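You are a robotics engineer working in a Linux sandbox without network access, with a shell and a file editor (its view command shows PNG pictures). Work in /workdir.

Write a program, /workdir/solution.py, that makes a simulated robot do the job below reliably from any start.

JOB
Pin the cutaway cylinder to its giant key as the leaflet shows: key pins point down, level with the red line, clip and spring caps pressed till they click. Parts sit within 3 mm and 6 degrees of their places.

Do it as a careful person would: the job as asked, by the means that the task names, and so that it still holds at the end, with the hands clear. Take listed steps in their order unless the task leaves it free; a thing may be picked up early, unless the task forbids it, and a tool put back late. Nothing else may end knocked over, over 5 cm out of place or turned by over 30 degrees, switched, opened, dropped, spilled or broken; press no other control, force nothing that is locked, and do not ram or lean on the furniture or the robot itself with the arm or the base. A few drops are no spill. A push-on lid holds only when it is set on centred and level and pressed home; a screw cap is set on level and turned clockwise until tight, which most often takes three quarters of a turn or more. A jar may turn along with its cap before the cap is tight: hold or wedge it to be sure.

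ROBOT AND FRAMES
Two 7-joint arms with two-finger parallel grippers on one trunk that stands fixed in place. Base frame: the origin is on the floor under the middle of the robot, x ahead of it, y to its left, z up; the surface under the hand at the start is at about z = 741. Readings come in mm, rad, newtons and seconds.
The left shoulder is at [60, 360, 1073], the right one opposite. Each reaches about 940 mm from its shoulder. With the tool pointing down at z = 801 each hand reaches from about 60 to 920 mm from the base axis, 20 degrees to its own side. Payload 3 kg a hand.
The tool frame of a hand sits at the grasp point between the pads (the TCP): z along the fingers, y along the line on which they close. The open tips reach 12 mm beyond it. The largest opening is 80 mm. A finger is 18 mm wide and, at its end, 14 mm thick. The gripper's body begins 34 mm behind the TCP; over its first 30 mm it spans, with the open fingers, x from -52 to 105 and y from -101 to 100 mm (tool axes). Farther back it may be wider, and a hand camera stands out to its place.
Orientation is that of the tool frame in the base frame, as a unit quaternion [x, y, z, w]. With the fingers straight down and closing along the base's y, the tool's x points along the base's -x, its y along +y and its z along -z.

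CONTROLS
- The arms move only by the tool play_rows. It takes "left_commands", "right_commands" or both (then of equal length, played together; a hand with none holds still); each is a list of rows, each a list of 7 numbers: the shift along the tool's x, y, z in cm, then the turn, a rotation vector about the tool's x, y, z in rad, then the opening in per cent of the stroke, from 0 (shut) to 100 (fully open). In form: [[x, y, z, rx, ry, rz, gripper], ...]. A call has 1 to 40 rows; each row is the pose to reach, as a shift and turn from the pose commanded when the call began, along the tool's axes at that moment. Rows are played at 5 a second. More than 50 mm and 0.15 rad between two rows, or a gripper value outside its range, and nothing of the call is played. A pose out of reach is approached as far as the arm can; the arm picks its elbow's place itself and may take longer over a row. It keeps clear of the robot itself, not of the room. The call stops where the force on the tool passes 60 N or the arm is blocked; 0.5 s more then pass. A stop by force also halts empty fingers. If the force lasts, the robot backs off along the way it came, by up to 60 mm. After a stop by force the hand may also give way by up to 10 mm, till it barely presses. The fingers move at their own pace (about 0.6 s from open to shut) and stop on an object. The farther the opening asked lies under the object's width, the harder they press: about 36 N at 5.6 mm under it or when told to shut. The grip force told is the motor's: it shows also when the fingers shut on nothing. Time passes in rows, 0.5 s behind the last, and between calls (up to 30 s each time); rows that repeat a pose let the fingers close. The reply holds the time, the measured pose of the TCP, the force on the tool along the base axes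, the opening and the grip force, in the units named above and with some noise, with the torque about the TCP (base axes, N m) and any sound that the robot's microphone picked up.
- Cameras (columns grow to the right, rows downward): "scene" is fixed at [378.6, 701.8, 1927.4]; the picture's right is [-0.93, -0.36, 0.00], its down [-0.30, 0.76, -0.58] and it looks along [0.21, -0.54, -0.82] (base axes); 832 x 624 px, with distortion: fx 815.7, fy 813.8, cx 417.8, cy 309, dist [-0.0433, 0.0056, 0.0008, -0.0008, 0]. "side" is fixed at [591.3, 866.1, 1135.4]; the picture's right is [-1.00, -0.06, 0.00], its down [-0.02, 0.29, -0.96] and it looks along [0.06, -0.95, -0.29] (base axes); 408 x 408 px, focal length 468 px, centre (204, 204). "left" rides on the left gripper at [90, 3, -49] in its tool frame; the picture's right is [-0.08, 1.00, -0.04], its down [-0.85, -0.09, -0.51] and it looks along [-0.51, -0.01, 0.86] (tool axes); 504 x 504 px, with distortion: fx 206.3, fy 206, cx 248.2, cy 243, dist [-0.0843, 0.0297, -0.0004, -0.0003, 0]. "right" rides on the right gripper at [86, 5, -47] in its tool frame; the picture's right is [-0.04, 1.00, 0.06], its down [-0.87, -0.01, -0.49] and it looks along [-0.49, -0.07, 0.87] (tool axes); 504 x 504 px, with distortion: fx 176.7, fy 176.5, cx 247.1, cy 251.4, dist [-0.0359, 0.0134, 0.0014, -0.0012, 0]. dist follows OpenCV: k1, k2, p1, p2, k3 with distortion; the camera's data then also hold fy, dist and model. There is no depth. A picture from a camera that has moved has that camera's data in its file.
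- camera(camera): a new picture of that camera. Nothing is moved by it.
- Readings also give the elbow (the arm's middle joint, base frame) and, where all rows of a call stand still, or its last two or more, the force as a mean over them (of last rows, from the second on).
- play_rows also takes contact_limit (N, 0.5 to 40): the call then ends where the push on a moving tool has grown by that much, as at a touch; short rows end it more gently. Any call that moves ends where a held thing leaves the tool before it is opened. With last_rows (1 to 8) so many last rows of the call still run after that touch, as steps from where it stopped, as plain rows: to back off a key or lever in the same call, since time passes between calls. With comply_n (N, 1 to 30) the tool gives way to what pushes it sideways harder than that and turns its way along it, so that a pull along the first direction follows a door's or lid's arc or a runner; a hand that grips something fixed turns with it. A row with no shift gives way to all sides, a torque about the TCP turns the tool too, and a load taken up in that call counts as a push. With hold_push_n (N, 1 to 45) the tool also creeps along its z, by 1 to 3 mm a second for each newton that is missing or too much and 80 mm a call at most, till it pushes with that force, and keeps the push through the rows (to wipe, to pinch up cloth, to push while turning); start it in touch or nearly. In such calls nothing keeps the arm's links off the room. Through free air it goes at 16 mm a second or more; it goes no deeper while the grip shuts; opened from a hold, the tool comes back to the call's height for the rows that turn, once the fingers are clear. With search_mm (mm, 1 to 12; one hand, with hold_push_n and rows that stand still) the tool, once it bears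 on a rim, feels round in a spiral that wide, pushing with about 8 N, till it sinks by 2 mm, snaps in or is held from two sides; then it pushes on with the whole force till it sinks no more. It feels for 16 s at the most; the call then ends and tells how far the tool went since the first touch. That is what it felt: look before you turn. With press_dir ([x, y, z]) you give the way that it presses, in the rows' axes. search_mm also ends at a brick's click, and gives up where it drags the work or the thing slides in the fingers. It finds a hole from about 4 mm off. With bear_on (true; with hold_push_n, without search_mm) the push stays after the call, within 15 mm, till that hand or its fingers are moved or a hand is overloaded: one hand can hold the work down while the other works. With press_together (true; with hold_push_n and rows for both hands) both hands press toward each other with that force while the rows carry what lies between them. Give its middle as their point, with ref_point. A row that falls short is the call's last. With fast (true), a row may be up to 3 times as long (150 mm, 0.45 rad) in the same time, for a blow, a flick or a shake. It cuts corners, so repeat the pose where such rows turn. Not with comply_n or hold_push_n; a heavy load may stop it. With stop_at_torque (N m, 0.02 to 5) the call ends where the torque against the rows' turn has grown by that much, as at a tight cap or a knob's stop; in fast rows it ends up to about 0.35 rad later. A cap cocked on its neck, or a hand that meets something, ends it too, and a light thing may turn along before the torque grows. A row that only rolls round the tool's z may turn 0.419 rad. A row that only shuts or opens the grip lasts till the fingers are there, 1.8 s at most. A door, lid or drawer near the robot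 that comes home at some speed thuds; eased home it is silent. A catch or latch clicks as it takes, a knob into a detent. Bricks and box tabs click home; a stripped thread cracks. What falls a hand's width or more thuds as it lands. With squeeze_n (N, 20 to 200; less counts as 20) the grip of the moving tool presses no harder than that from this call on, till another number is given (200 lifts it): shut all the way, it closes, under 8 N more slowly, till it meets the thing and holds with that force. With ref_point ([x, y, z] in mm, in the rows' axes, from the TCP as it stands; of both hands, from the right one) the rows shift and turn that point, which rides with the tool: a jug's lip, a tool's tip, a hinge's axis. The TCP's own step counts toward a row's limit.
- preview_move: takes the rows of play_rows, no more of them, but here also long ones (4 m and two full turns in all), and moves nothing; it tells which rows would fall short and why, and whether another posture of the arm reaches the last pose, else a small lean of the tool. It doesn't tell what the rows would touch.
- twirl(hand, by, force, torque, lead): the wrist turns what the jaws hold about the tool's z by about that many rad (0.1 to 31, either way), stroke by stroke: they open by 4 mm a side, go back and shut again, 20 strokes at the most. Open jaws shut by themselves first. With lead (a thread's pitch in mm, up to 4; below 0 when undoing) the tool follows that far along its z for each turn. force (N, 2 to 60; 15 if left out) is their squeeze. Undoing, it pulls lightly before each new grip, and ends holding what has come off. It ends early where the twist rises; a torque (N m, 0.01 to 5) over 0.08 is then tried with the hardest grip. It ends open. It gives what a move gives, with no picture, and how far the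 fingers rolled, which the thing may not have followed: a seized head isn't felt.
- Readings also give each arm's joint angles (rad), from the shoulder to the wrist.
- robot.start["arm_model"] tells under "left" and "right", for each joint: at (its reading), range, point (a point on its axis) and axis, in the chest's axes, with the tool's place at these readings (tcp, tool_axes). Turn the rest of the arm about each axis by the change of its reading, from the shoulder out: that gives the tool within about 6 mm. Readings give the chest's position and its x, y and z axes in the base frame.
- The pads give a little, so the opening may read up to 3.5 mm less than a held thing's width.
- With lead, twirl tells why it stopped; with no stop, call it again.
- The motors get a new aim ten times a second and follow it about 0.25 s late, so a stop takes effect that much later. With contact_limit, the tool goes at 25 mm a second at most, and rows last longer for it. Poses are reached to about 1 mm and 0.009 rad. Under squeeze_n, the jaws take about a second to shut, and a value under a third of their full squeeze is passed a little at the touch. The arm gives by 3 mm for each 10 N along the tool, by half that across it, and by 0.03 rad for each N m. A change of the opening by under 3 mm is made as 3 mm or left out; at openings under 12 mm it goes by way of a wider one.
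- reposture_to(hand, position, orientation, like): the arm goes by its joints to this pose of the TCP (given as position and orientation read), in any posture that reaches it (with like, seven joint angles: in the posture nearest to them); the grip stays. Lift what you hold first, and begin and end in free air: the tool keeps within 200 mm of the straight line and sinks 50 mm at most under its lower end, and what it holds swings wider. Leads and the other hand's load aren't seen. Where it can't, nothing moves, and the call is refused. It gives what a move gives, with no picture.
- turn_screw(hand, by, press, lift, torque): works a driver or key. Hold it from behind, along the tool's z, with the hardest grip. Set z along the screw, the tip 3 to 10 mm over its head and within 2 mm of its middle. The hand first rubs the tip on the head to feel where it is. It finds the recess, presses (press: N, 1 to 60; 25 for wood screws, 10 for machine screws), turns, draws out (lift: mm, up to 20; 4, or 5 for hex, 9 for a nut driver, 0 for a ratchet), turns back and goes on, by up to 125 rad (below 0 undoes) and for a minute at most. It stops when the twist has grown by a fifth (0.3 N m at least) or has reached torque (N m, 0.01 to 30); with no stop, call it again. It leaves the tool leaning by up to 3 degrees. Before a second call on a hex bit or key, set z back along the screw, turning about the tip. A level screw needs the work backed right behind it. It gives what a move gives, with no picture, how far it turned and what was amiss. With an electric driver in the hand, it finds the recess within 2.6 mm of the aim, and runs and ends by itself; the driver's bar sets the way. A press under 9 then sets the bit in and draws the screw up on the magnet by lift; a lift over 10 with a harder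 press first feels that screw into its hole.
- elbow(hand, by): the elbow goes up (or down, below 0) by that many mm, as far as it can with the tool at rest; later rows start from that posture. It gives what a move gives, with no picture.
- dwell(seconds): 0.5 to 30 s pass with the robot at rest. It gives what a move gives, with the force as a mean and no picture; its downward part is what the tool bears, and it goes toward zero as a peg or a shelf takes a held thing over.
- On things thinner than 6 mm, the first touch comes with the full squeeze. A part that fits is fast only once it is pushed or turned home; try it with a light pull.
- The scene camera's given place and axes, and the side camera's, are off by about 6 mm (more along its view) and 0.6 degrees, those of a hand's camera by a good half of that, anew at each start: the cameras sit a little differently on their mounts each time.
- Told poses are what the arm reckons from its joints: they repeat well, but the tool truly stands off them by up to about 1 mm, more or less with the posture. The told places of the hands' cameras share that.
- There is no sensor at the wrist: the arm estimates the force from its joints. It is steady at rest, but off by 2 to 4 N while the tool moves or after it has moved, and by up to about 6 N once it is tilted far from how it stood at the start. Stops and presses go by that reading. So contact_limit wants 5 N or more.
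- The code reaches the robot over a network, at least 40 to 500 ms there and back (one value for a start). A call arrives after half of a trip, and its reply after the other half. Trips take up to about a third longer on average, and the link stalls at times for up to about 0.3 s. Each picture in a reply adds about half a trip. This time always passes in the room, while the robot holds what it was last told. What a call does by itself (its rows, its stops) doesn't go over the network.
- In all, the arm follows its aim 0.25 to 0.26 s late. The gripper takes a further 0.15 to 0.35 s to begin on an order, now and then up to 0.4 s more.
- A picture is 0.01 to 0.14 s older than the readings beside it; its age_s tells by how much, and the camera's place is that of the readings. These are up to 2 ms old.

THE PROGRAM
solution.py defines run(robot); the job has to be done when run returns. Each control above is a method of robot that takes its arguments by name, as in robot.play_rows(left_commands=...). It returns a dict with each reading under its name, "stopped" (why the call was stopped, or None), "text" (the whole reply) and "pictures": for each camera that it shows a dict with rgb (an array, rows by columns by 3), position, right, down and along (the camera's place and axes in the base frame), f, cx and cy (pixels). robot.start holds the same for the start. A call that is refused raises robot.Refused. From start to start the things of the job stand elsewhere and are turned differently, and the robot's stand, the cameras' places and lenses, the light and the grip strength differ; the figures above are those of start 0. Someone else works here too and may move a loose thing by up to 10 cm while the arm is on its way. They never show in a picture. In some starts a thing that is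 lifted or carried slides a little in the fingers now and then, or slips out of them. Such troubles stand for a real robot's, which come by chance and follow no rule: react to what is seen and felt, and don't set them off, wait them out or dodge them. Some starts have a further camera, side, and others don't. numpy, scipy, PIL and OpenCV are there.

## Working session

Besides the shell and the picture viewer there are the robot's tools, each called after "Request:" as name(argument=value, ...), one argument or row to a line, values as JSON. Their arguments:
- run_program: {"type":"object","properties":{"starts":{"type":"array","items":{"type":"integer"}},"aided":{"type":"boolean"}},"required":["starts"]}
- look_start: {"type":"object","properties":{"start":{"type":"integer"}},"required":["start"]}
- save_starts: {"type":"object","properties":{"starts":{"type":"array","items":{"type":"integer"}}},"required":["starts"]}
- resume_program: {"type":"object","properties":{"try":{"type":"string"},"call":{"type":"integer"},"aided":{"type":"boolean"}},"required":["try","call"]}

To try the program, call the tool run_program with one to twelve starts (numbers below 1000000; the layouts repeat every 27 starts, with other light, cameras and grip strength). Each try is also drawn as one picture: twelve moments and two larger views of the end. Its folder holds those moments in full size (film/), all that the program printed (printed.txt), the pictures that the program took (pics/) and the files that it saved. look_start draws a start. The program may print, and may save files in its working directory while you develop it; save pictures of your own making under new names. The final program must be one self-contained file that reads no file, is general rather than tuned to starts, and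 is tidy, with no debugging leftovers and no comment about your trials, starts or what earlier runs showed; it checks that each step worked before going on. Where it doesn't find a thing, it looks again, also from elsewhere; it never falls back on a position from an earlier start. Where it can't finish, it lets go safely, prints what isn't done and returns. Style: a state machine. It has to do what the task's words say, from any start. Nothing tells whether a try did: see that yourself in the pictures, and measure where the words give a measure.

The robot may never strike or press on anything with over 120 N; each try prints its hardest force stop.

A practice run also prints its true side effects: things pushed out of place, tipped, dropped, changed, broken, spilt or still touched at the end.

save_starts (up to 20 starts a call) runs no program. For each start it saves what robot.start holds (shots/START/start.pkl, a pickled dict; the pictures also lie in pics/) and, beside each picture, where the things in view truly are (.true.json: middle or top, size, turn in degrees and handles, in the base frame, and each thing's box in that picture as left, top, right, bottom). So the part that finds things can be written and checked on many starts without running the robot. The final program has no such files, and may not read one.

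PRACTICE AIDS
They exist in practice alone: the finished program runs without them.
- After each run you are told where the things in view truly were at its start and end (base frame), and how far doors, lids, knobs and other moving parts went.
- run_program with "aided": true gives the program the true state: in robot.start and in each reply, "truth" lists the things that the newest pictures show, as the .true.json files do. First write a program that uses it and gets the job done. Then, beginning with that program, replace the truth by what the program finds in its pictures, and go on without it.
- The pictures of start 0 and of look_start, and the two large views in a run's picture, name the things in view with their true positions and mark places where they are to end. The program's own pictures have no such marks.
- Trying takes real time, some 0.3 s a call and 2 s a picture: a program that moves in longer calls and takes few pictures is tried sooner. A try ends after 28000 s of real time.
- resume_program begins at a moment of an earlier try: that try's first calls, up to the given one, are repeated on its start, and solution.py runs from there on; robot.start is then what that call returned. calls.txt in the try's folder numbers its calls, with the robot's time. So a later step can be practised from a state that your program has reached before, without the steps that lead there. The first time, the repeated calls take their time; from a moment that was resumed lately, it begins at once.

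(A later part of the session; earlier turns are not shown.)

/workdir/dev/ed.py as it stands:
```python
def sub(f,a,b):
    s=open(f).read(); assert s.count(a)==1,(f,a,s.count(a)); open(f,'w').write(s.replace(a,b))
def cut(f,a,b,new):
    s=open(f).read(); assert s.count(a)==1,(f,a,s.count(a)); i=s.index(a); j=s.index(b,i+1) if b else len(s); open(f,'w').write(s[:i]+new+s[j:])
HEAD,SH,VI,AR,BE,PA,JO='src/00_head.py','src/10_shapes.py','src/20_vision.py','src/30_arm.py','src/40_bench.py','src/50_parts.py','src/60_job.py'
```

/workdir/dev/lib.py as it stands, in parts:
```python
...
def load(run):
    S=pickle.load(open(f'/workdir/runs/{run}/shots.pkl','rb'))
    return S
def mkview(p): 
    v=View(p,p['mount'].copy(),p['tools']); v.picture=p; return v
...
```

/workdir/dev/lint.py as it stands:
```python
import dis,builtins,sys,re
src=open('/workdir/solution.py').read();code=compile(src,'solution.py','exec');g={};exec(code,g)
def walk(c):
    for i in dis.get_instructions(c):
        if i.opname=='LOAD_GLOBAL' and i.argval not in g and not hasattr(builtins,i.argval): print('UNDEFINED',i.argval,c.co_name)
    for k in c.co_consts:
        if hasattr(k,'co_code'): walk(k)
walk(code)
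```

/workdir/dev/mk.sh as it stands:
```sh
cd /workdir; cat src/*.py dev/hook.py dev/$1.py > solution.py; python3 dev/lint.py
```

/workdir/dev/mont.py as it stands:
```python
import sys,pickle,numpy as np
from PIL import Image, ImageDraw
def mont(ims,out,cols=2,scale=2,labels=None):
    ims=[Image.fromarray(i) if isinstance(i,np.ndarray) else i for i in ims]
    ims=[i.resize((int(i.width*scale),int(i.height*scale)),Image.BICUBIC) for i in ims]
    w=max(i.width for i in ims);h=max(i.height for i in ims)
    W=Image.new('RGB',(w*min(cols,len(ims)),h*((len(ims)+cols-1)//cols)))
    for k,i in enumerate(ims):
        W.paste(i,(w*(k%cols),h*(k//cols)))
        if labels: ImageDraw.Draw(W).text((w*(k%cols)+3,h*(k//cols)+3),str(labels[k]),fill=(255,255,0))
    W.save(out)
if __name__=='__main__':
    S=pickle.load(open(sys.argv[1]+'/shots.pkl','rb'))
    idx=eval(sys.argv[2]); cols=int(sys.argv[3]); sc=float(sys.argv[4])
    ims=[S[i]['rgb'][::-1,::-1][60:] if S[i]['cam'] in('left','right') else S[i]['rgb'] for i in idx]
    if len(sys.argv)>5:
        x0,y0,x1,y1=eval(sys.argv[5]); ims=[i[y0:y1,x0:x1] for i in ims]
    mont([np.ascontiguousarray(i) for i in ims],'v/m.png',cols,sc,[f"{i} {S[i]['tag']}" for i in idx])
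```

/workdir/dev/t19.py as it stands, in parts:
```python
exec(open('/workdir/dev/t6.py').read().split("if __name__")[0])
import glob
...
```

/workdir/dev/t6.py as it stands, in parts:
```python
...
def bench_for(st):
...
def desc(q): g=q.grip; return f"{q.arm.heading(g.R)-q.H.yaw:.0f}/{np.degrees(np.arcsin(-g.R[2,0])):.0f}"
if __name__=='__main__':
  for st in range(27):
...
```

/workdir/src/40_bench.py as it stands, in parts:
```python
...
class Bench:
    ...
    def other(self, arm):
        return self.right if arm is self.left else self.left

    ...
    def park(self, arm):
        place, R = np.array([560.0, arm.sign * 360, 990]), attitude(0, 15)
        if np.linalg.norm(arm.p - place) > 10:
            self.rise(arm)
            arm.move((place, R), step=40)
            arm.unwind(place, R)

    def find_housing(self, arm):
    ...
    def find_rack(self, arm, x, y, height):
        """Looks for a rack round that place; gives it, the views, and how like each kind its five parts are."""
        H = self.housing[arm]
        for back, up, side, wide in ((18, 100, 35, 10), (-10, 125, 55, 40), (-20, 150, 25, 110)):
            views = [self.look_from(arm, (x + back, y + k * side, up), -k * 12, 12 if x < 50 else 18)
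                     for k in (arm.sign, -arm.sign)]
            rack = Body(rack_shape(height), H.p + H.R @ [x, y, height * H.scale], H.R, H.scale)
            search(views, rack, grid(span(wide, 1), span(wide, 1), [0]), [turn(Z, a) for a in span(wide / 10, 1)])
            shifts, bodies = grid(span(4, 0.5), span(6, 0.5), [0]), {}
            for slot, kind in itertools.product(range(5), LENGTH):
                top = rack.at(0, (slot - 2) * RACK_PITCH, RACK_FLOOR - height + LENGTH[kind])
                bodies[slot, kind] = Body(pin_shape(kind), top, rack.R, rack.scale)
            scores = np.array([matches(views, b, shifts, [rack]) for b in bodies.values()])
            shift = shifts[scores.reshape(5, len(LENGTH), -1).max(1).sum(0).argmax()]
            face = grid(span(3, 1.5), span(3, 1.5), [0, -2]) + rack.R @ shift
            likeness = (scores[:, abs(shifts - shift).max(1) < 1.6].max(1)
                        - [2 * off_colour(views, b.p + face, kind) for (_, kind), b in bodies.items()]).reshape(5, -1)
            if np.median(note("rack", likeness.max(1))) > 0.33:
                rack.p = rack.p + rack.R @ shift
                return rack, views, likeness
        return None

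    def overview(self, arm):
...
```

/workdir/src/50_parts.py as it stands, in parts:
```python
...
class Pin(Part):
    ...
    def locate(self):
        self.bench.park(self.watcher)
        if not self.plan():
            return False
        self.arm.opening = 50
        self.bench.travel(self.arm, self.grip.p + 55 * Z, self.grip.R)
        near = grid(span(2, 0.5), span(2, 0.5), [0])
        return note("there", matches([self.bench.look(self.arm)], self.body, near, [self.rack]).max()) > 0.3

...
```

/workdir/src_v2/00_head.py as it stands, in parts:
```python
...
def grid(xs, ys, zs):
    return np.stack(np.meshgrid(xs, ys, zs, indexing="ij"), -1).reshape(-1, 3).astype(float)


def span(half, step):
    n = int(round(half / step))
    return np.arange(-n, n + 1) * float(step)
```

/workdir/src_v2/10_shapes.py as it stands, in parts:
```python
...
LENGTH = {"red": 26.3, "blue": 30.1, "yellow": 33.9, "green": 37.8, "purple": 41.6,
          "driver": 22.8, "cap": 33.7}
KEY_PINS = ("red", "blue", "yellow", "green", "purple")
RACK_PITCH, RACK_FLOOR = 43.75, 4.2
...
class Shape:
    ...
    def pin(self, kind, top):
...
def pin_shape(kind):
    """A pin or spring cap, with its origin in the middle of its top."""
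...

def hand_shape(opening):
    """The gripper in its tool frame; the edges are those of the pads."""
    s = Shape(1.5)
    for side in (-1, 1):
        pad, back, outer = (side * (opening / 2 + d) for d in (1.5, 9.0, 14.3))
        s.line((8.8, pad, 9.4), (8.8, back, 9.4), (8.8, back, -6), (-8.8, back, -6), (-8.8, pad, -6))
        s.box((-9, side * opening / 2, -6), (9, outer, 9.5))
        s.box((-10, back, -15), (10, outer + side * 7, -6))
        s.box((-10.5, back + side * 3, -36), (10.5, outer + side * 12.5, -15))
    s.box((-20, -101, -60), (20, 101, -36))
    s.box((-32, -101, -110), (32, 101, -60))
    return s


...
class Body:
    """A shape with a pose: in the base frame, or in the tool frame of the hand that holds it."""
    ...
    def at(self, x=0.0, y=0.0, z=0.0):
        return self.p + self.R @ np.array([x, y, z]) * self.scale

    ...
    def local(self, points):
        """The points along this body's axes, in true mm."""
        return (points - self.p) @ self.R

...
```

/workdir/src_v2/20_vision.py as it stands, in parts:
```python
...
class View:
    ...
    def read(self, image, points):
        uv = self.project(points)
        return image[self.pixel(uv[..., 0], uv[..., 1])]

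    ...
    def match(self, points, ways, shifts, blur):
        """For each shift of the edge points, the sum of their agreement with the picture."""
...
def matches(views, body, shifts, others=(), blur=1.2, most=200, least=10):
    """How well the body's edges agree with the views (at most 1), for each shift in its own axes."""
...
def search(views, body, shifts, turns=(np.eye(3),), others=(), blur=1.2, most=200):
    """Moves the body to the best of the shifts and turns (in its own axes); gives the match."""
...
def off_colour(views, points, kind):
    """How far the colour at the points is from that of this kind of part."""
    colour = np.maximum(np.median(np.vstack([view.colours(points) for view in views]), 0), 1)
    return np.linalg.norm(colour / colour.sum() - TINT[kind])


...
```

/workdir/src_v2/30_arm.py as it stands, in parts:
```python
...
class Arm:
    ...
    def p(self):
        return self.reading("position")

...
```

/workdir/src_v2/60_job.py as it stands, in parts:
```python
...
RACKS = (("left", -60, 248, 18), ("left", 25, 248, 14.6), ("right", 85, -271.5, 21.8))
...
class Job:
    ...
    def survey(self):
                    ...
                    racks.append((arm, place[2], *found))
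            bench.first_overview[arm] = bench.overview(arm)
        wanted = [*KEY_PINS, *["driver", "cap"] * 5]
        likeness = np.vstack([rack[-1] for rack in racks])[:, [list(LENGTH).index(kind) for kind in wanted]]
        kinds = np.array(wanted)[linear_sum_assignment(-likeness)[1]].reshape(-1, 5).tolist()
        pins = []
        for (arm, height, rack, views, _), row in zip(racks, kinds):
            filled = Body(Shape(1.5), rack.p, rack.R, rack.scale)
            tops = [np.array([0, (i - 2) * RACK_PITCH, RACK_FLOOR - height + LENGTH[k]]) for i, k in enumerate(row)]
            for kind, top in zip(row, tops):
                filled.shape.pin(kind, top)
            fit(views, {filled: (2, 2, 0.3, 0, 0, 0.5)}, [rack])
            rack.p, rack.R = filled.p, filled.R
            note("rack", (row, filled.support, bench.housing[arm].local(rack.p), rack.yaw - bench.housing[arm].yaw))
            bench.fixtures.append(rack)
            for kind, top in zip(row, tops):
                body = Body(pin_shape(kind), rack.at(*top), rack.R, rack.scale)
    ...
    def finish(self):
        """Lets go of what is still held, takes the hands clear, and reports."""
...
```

View /workdir/v/m.png

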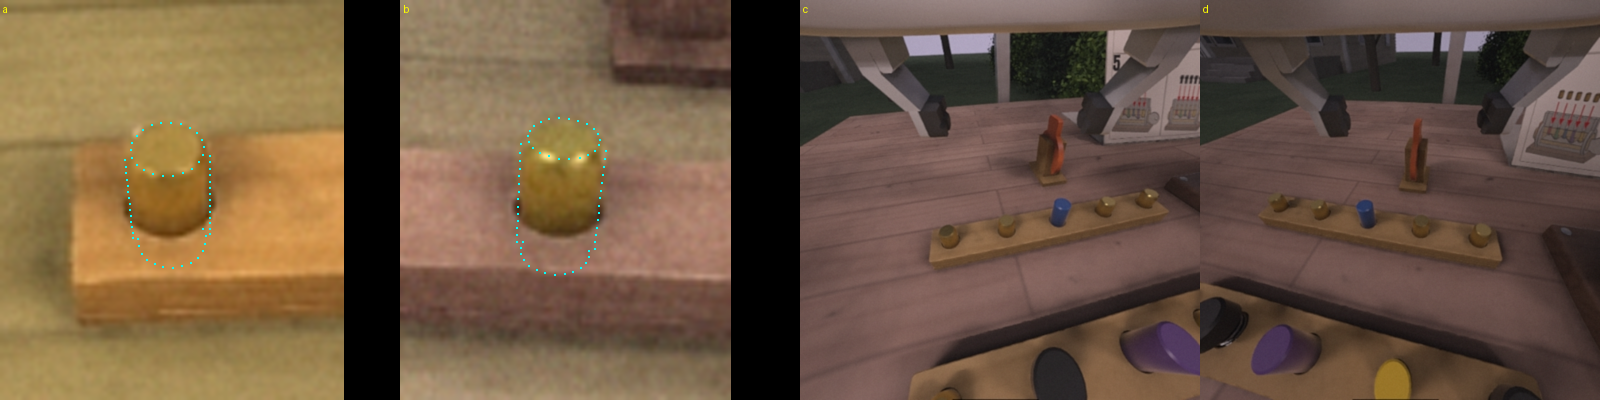

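```bash
cd /workdir && cat > /tmp/e.py <<'EOF'
exec(open('dev/ed.py').read())
sub(PA,"near, [self.rack]).max()) > 0.3","near, [self.rack]).max()) > 0.15")
sub(BE,'likeness.max(1))) > 0.33:','likeness.max(1))) > 0.18:')
EOF
python3 /tmp/e.py; cat > dev/s1.py <<'EOF'
def main(robot):
    global note
    old=note
    def note(l,v):
        old(l,v); return v*0 if l=='rack' else v
    job=Job(robot); b=job.bench
    for arm in (b.right,b.left):
        b.park(b.other(arm)); b.find_housing(arm)
        for side,*place in RACKS:
            if side==arm.side: b.find_rack(arm,*place)
    job.finish()
EOF
sh dev/mk.sh s1
```

```text
(no output)
```

Request:
run_program(
  starts=[121,122],
  aided=true,
)

```text
start 121: the program ran to its end; ended at 103 s after 66 calls; force stops 0; side effects: none; picture: runs/028_start121/film.png
truly, at the start (base frame, mm): giant key middle [668.0, -281.0, 784.0], turned -91.0 degrees; red key pin middle [834.0, -241.0, 765.0], turned -91.0 degrees; driver pin middle [785.0, 325.0, 764.0], turned -91.0 degrees; green key pin middle [835.0, -196.0, 771.0], turned -91.0 degrees; driver pin middle [784.0, 280.0, 764.0], turned -91.0 degrees; blue key pin middle [783.0, 235.0, 767.0], turned -91.0 degrees; driver pin middle [700.0, 326.0, 764.0], turned -91.0 degrees; purple key pin middle [698.0, 237.0, 773.0], turned -91.0 degrees; driver pin middle [782.0, 190.0, 764.0], turned -91.0 degrees; yellow key pin middle [697.0, 192.0, 769.0], turned -91.0 degrees; driver pin middle [781.0, 145.0, 764.0], turned -91.0 degrees; spring cap middle [696.0, 147.0, 769.0], turned -91.0 degrees; spring cap middle [699.0, 282.0, 769.0], turned -91.0 degrees; spring cap middle [833.0, -286.0, 769.0], turned -91.0 degrees; spring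 cap middle [832.0, -331.0, 769.0], turned -91.0 degrees; spring cap middle [831.0, -376.0, 769.0], turned -91.0 degrees
truly, at the end (base frame, mm): giant key middle [668.0, -281.0, 784.0], turned -91.0 degrees; red key pin middle [834.0, -241.0, 765.0], turned -91.0 degrees; driver pin middle [785.0, 325.0, 764.0], turned -91.0 degrees; green key pin middle [835.0, -196.0, 771.0], turned -91.0 degrees; driver pin middle [784.0, 280.0, 764.0], turned -91.0 degrees; blue key pin middle [783.0, 235.0, 767.0], turned -91.0 degrees; driver pin middle [700.0, 326.0, 764.0], turned -91.0 degrees; purple key pin middle [698.0, 237.0, 773.0], turned -91.0 degrees; driver pin middle [782.0, 190.0, 764.0], turned -91.0 degrees; yellow key pin middle [697.0, 192.0, 769.0], turned -91.0 degrees; driver pin middle [781.0, 145.0, 764.0], turned -91.0 degrees; spring cap middle [696.0, 147.0, 769.0], turned -91.0 degrees; spring cap middle [699.0, 282.0, 769.0], turned -91.0 degrees; spring cap middle [833.0, -286.0, 769.0], turned -91.0 degrees; spring cap middle [832.0, -331.0, 769.0], turned -91.0 degrees; spring cap middle [831.0, -376.0, 769.0], turned -91.0 degrees

start 122: the program ran to its end; ended at 98 s after 66 calls; force stops 0; side effects: none; picture: runs/028_start122/film.png
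truly, at the start (base frame, mm): giant key middle [644.0, -295.0, 771.0], turned -95.0 degrees; red key pin middle [804.0, -356.0, 752.0], turned -95.0 degrees; driver pin middle [800.0, 303.0, 750.0], turned -95.0 degrees; green key pin middle [812.0, -265.0, 758.0], turned -95.0 degrees; driver pin middle [796.0, 258.0, 750.0], turned -95.0 degrees; blue key pin middle [800.0, -401.0, 754.0], turned -95.0 degrees; driver pin middle [792.0, 213.0, 750.0], turned -95.0 degrees; purple key pin middle [808.0, -311.0, 760.0], turned -95.0 degrees; driver pin middle [789.0, 167.0, 750.0], turned -95.0 degrees; yellow key pin middle [712.0, 265.0, 756.0], turned -95.0 degrees; driver pin middle [785.0, 122.0, 750.0], turned -95.0 degrees; spring cap middle [700.0, 129.0, 756.0], turned -95.0 degrees; spring cap middle [816.0, -220.0, 756.0], turned -95.0 degrees; spring cap middle [704.0, 174.0, 756.0], turned -95.0 degrees; spring cap middle [708.0, 220.0, 756.0], turned -95.0 degrees; spring cap middle [716.0, 311.0, 756.0], turned -95.0 degrees
truly, at the end (base frame, mm): giant key middle [644.0, -295.0, 771.0], turned -95.0 degrees; red key pin middle [804.0, -356.0, 752.0], turned -95.0 degrees; driver pin middle [800.0, 303.0, 750.0], turned -95.0 degrees; green key pin middle [812.0, -265.0, 758.0], turned -95.0 degrees; driver pin middle [796.0, 258.0, 750.0], turned -95.0 degrees; blue key pin middle [800.0, -401.0, 754.0], turned -95.0 degrees; driver pin middle [792.0, 213.0, 750.0], turned -95.0 degrees; purple key pin middle [808.0, -311.0, 760.0], turned -95.0 degrees; driver pin middle [789.0, 167.0, 750.0], turned -95.0 degrees; yellow key pin middle [712.0, 265.0, 756.0], turned -95.0 degrees; driver pin middle [785.0, 122.0, 750.0], turned -95.0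 degrees; spring cap middle [700.0, 129.0, 756.0], turned -95.0 degrees; spring cap middle [816.0, -220.0, 756.0], turned -95.0 degrees; spring cap middle [704.0, 174.0, 756.0], turned -95.0 degrees; spring cap middle [708.0, 220.0, 756.0], turned -95.0 degrees; spring cap middle [716.0, 311.0, 756.0], turned -95.0 degrees
```

```bash
cd /workdir; grep -h "^rack\|^calib" runs/028*/log.txt
```

```text
calib [753.18 -12.69 747.81] -1.15 1.03 0.82 1.00 [-2.62 -3.26 -11.26]
rack [0.65 0.67 0.63 0.56 0.56]
rack [0.64 0.68 0.63 0.62 0.58]
rack [0.68 0.69 0.70 0.58 0.56]
calib [753.90 -12.19 747.78] -0.89 1.03 0.85 1.00 [0.60 -3.17 -1.23]
rack [0.49 0.70 0.66 0.68 0.35]
rack [0.52 0.65 0.69 0.70 0.26]
rack [0.66 0.69 0.67 0.72 0.38]
rack [0.46 0.27 0.71 0.20 0.44]
rack [0.32 0.32 0.72 0.21 0.33]
rack [0.62 0.77 0.61 0.65 0.49]
calib [746.64 -33.09 734.16] -5.17 1.04 0.90 1.00 [-3.80 0.79 -0.02]
rack [0.73 0.62 0.71 0.66 0.65]
rack [-0.03 -0.05 -0.07 -0.07 -0.10]
rack [-0.12 -0.17 -0.15 -0.13 -0.12]
calib [747.11 -31.85 733.43] -4.53 1.05 0.87 0.83 [-2.13 -2.76 -0.95]
rack [0.52 0.69 0.69 0.69 0.70]
rack [-0.09 -0.16 -0.18 -0.17 -0.24]
rack [0.46 0.34 0.31 0.36 0.12]
rack [0.75 0.70 0.71 0.66 0.63]
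rack [0.73 0.64 0.65 0.66 0.59]
rack [0.68 0.58 0.57 0.67 0.61]
```

```bash
cd /workdir; python3 dev/mont.py runs/028_start122 "[6,8,20]" 3 1
```

```text
(no output)
```

View /workdir/v/m.png

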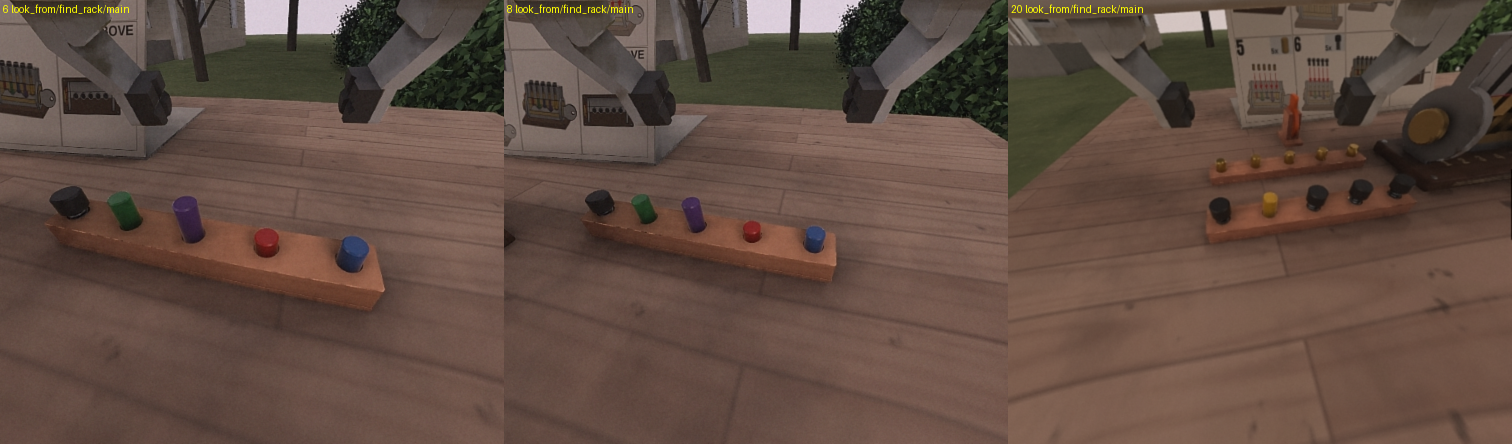

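```bash
cd /workdir && cat > /tmp/e.py <<'EOF'
exec(open('dev/ed.py').read())
cut(BE,"            search(views, rack, grid(span(wide, 1)","        return None\n",'''            for half, step in ((wide, 1), (1.5, 0.5)):
                shifts = grid(span(half, step), span(half, step), [0])
                pins = [(kind, Body(pin_shape(kind), rack.at(*racked(slot, kind, height)), rack.R, rack.scale))
                        for slot in range(5) for kind in LENGTH]
                scores = np.array([matches(views, pin, shifts, [rack]) for _, pin in pins])
                total = scores.reshape(5, len(LENGTH), -1).max(1).sum(0) + matches(views, rack, shifts)
                rack.p = rack.p + rack.R @ shifts[total.argmax()]
            face = grid(span(3, 1.5), span(3, 1.5), [0, -2])
            likeness = (scores.max(1) - [2 * off_colour(views, pin.p + face, kind) for kind, pin in pins]).reshape(5, -1)
            if np.median(note("rack", likeness.max(1))) > 0.18:
                return rack, views, likeness
''')
sub(SH,'''def hand_shape(opening):''','''def racked(slot, kind, height):
    """Where the top of such a part is, in that slot of a rack of that height."""
    return np.array([0, (slot - 2) * RACK_PITCH, RACK_FLOOR - height + LENGTH[kind]])


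def hand_shape(opening):''')
sub(JO,"tops = [np.array([0, (i - 2) * RACK_PITCH, RACK_FLOOR - height + LENGTH[k]]) for i, k in enumerate(row)]","tops = [racked(slot, kind, height) for slot, kind in enumerate(row)]")
EOF
python3 /tmp/e.py; sh dev/mk.sh full
cat > dev/t21.py <<'EOF'
exec(open('/workdir/dev/t6.py').read().split("if __name__")[0])
cv2.setNumThreads(0)
for d in sorted(glob.glob('runs/02[478]*')+glob.glob('runs/02[01]*'))[int(sys.argv[1])::2]:
    try: S=[p for p in load(d[5:]) if 'find_rack' in p['tag']]
    except Exception: continue
    if d.endswith('027_start122'): continue
    b=bench_for(int(d.split('start')[1])%27); OUT=[]; t=time.time(); it=iter(S); many='028' in d
    def note(l,v):
        OUT.append(' '.join(f'{100*x:.0f}' for x in v)); return v*0 if many else v
    L=[]
    for side,*place in (RACKS[2],*RACKS[:2]):
        arm=b.arms[side]; b.housing[arm]=mkH([p for p in S if p['cam']==side][0]); b.look=lambda a:mkview(next(it)); arm.move=lambda *a,**k:True
        r=b.find_rack(arm,*place)
        if r: OUT.append('(%.0f,%.0f)'%tuple(b.housing[arm].local(r[0].p)[:2]-place[:2])); L.append(r[2])
    if L:
        L=np.vstack(L); wanted=[*KEY_PINS,*["driver","cap"]*5]; M=L[:,[list(LENGTH).index(k) for k in wanted]]; a=linear_sum_assignment(-M)[1]; kinds=np.array(wanted)[a]
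        old=[w for l in open(d+'/log.txt') if re.match('rack [a-z]',l) for w in l.split()[1:6]]
        marg=min(M[i,a[i]]+M[j,a[j]]-M[i,a[j]]-M[j,a[i]] for i in range(15) for j in range(15) if kinds[i]!=kinds[j])
        OUT+=[list(kinds)==old,f'{marg:.2f}']
    print(d.split('start')[1],*OUT,round(time.time()-t),flush=True)
EOF
(python3 dev/t21.py 0 & python3 dev/t21.py 1; wait)
```

```text
3 64 67 63 59 60 (0,-0) 67 65 63 61 49 (0,0) 71 66 49 66 43 (-1,-0) True 1.00 1
5 74 79 70 67 70 (-1,0) 73 65 68 72 67 (-0,0) 79 60 75 77 73 (-0,0) True 1.00 1
112 50 67 52 67 62 (0,-0) 55 78 69 73 64 (-0,0) 64 75 75 76 66 (-0,0) True 1.18 1
114 68 67 60 65 54 (-2,-1) 60 62 67 62 69 (-0,0) 73 69 64 68 56 (0,0) True 1.05 1
116 64 67 44 49 61 (-0,-0) 68 63 56 68 67 (-0,-0) 74 67 63 62 60 (-0,-0) True 0.82 1
118 68 53 68 66 67 (-2,-0) 39 67 70 62 60 (-0,1) 63 61 72 58 52 (-1,0) True 0.85 1
120 75 75 70 73 69 (-1,-1) 63 67 65 62 61 (1,0) 73 71 52 64 51 (0,-1) True 1.05 1
124 69 81 64 69 70 (-0,-0) 52 65 69 66 58 (-0,1) 73 54 67 64 63 (-1,0) True 0.89 1
126 47 63 66 71 63 (0,0) 70 55 73 71 67 (-0,0) 73 56 67 53 39 (-0,0) True 0.69 1
128 71 72 71 69 64 (1,0) 64 69 66 71 54 (-1,-0) 57 66 64 74 63 (-0,-0) True 1.05 1
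121 65 67 63 58 56 64 68 64 62 58 69 70 70 59 57 49 70 66 67 34 52 65 69 70 26 66 69 67 72 37 45 27 71 20 44 32 31 72 21 33 62 77 61 65 49 16Traceback (most recent call last):
  File "/workdir/dev/t21.py", line 12, in <module>
    arm=b.arms[side]; b.housing[arm]=mkH([p for p in S if p['cam']==side][0]); b.look=lambda a:mkview(next(it)); arm.move=lambda *a,**k:True
                                         ~~~~~~~~~~~~~~~~~~~~~~~~~~~~~~~~^^^
IndexError: list index out of range
```

```bash
cd /workdir && sed -i "s/if d.endswith('027_start122'): continue/if d.endswith('027_start122') or len(S)<6: continue/" dev/t21.py; python3 dev/t21.py 0 >/tmp/a & cd /workdir; sleep 1; python3 dev/t21.py 1 > /tmp/b; wait; grep -h "^1.[13579] \|^122" /tmp/a /tmp/b
```

```text
113 75 31 74 72 73 (-2,-0) 66 67 73 71 66 (0,0) 66 64 54 56 54 (-0,0) True 0.92 1
115 76 77 74 74 65 (-0,0) 59 69 75 67 72 (0,0) 81 72 72 76 68 (1,-1) True 1.00 1
117 70 66 67 71 64 (0,1) 62 70 69 71 51 (-0,0) 76 70 65 70 72 (-0,-0) True 0.95 1
119 54 75 51 71 53 (-1,-1) 59 67 59 74 71 (0,-0) 71 70 69 73 75 (-0,-1) True 1.06 1
121 68 67 65 57 55 (-2,-1) 49 68 67 69 36 (0,0) 44 29 69 21 38 (0,-0) True 0.93 1
123 73 80 68 65 66 (-1,0) 51 70 70 77 71 (0,0) 63 66 55 68 48 (-0,-0) True 0.84 1
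125 72 77 58 67 73 (-0,0) 67 69 66 65 71 (-0,0) 75 62 63 68 45 (-1,0) True 0.99 1
127 68 65 66 70 69 (-0,0) 68 77 72 74 61 (-1,0) 75 69 72 72 72 (-1,0) True 1.18 1
129 67 63 60 53 54 (-1,-0) 73 69 75 66 67 (0,0) 80 72 71 72 64 (-0,0) True 1.07 1
122 73 63 71 66 65 79 60 72 69 71 79 63 77 73 73 52 69 69 69 70 54 69 72 71 71 61 73 73 65 72 75 70 71 66 64 73 64 66 65 59 68 58 58 68 63 14
121 65 67 63 58 56 64 68 64 62 58 69 70 70 59 57 49 70 66 67 34 52 65 69 70 26 66 69 67 72 37 45 27 71 20 44 32 31 72 21 33 62 77 61 65 49 15
```

```bash
cd /workdir && sh dev/mk.sh full && rm -rf src_v2 && cp -r src src_v2 && df -h . | tail -1
```

```text
/dev/vda        252G   11G   71G  13% /
```

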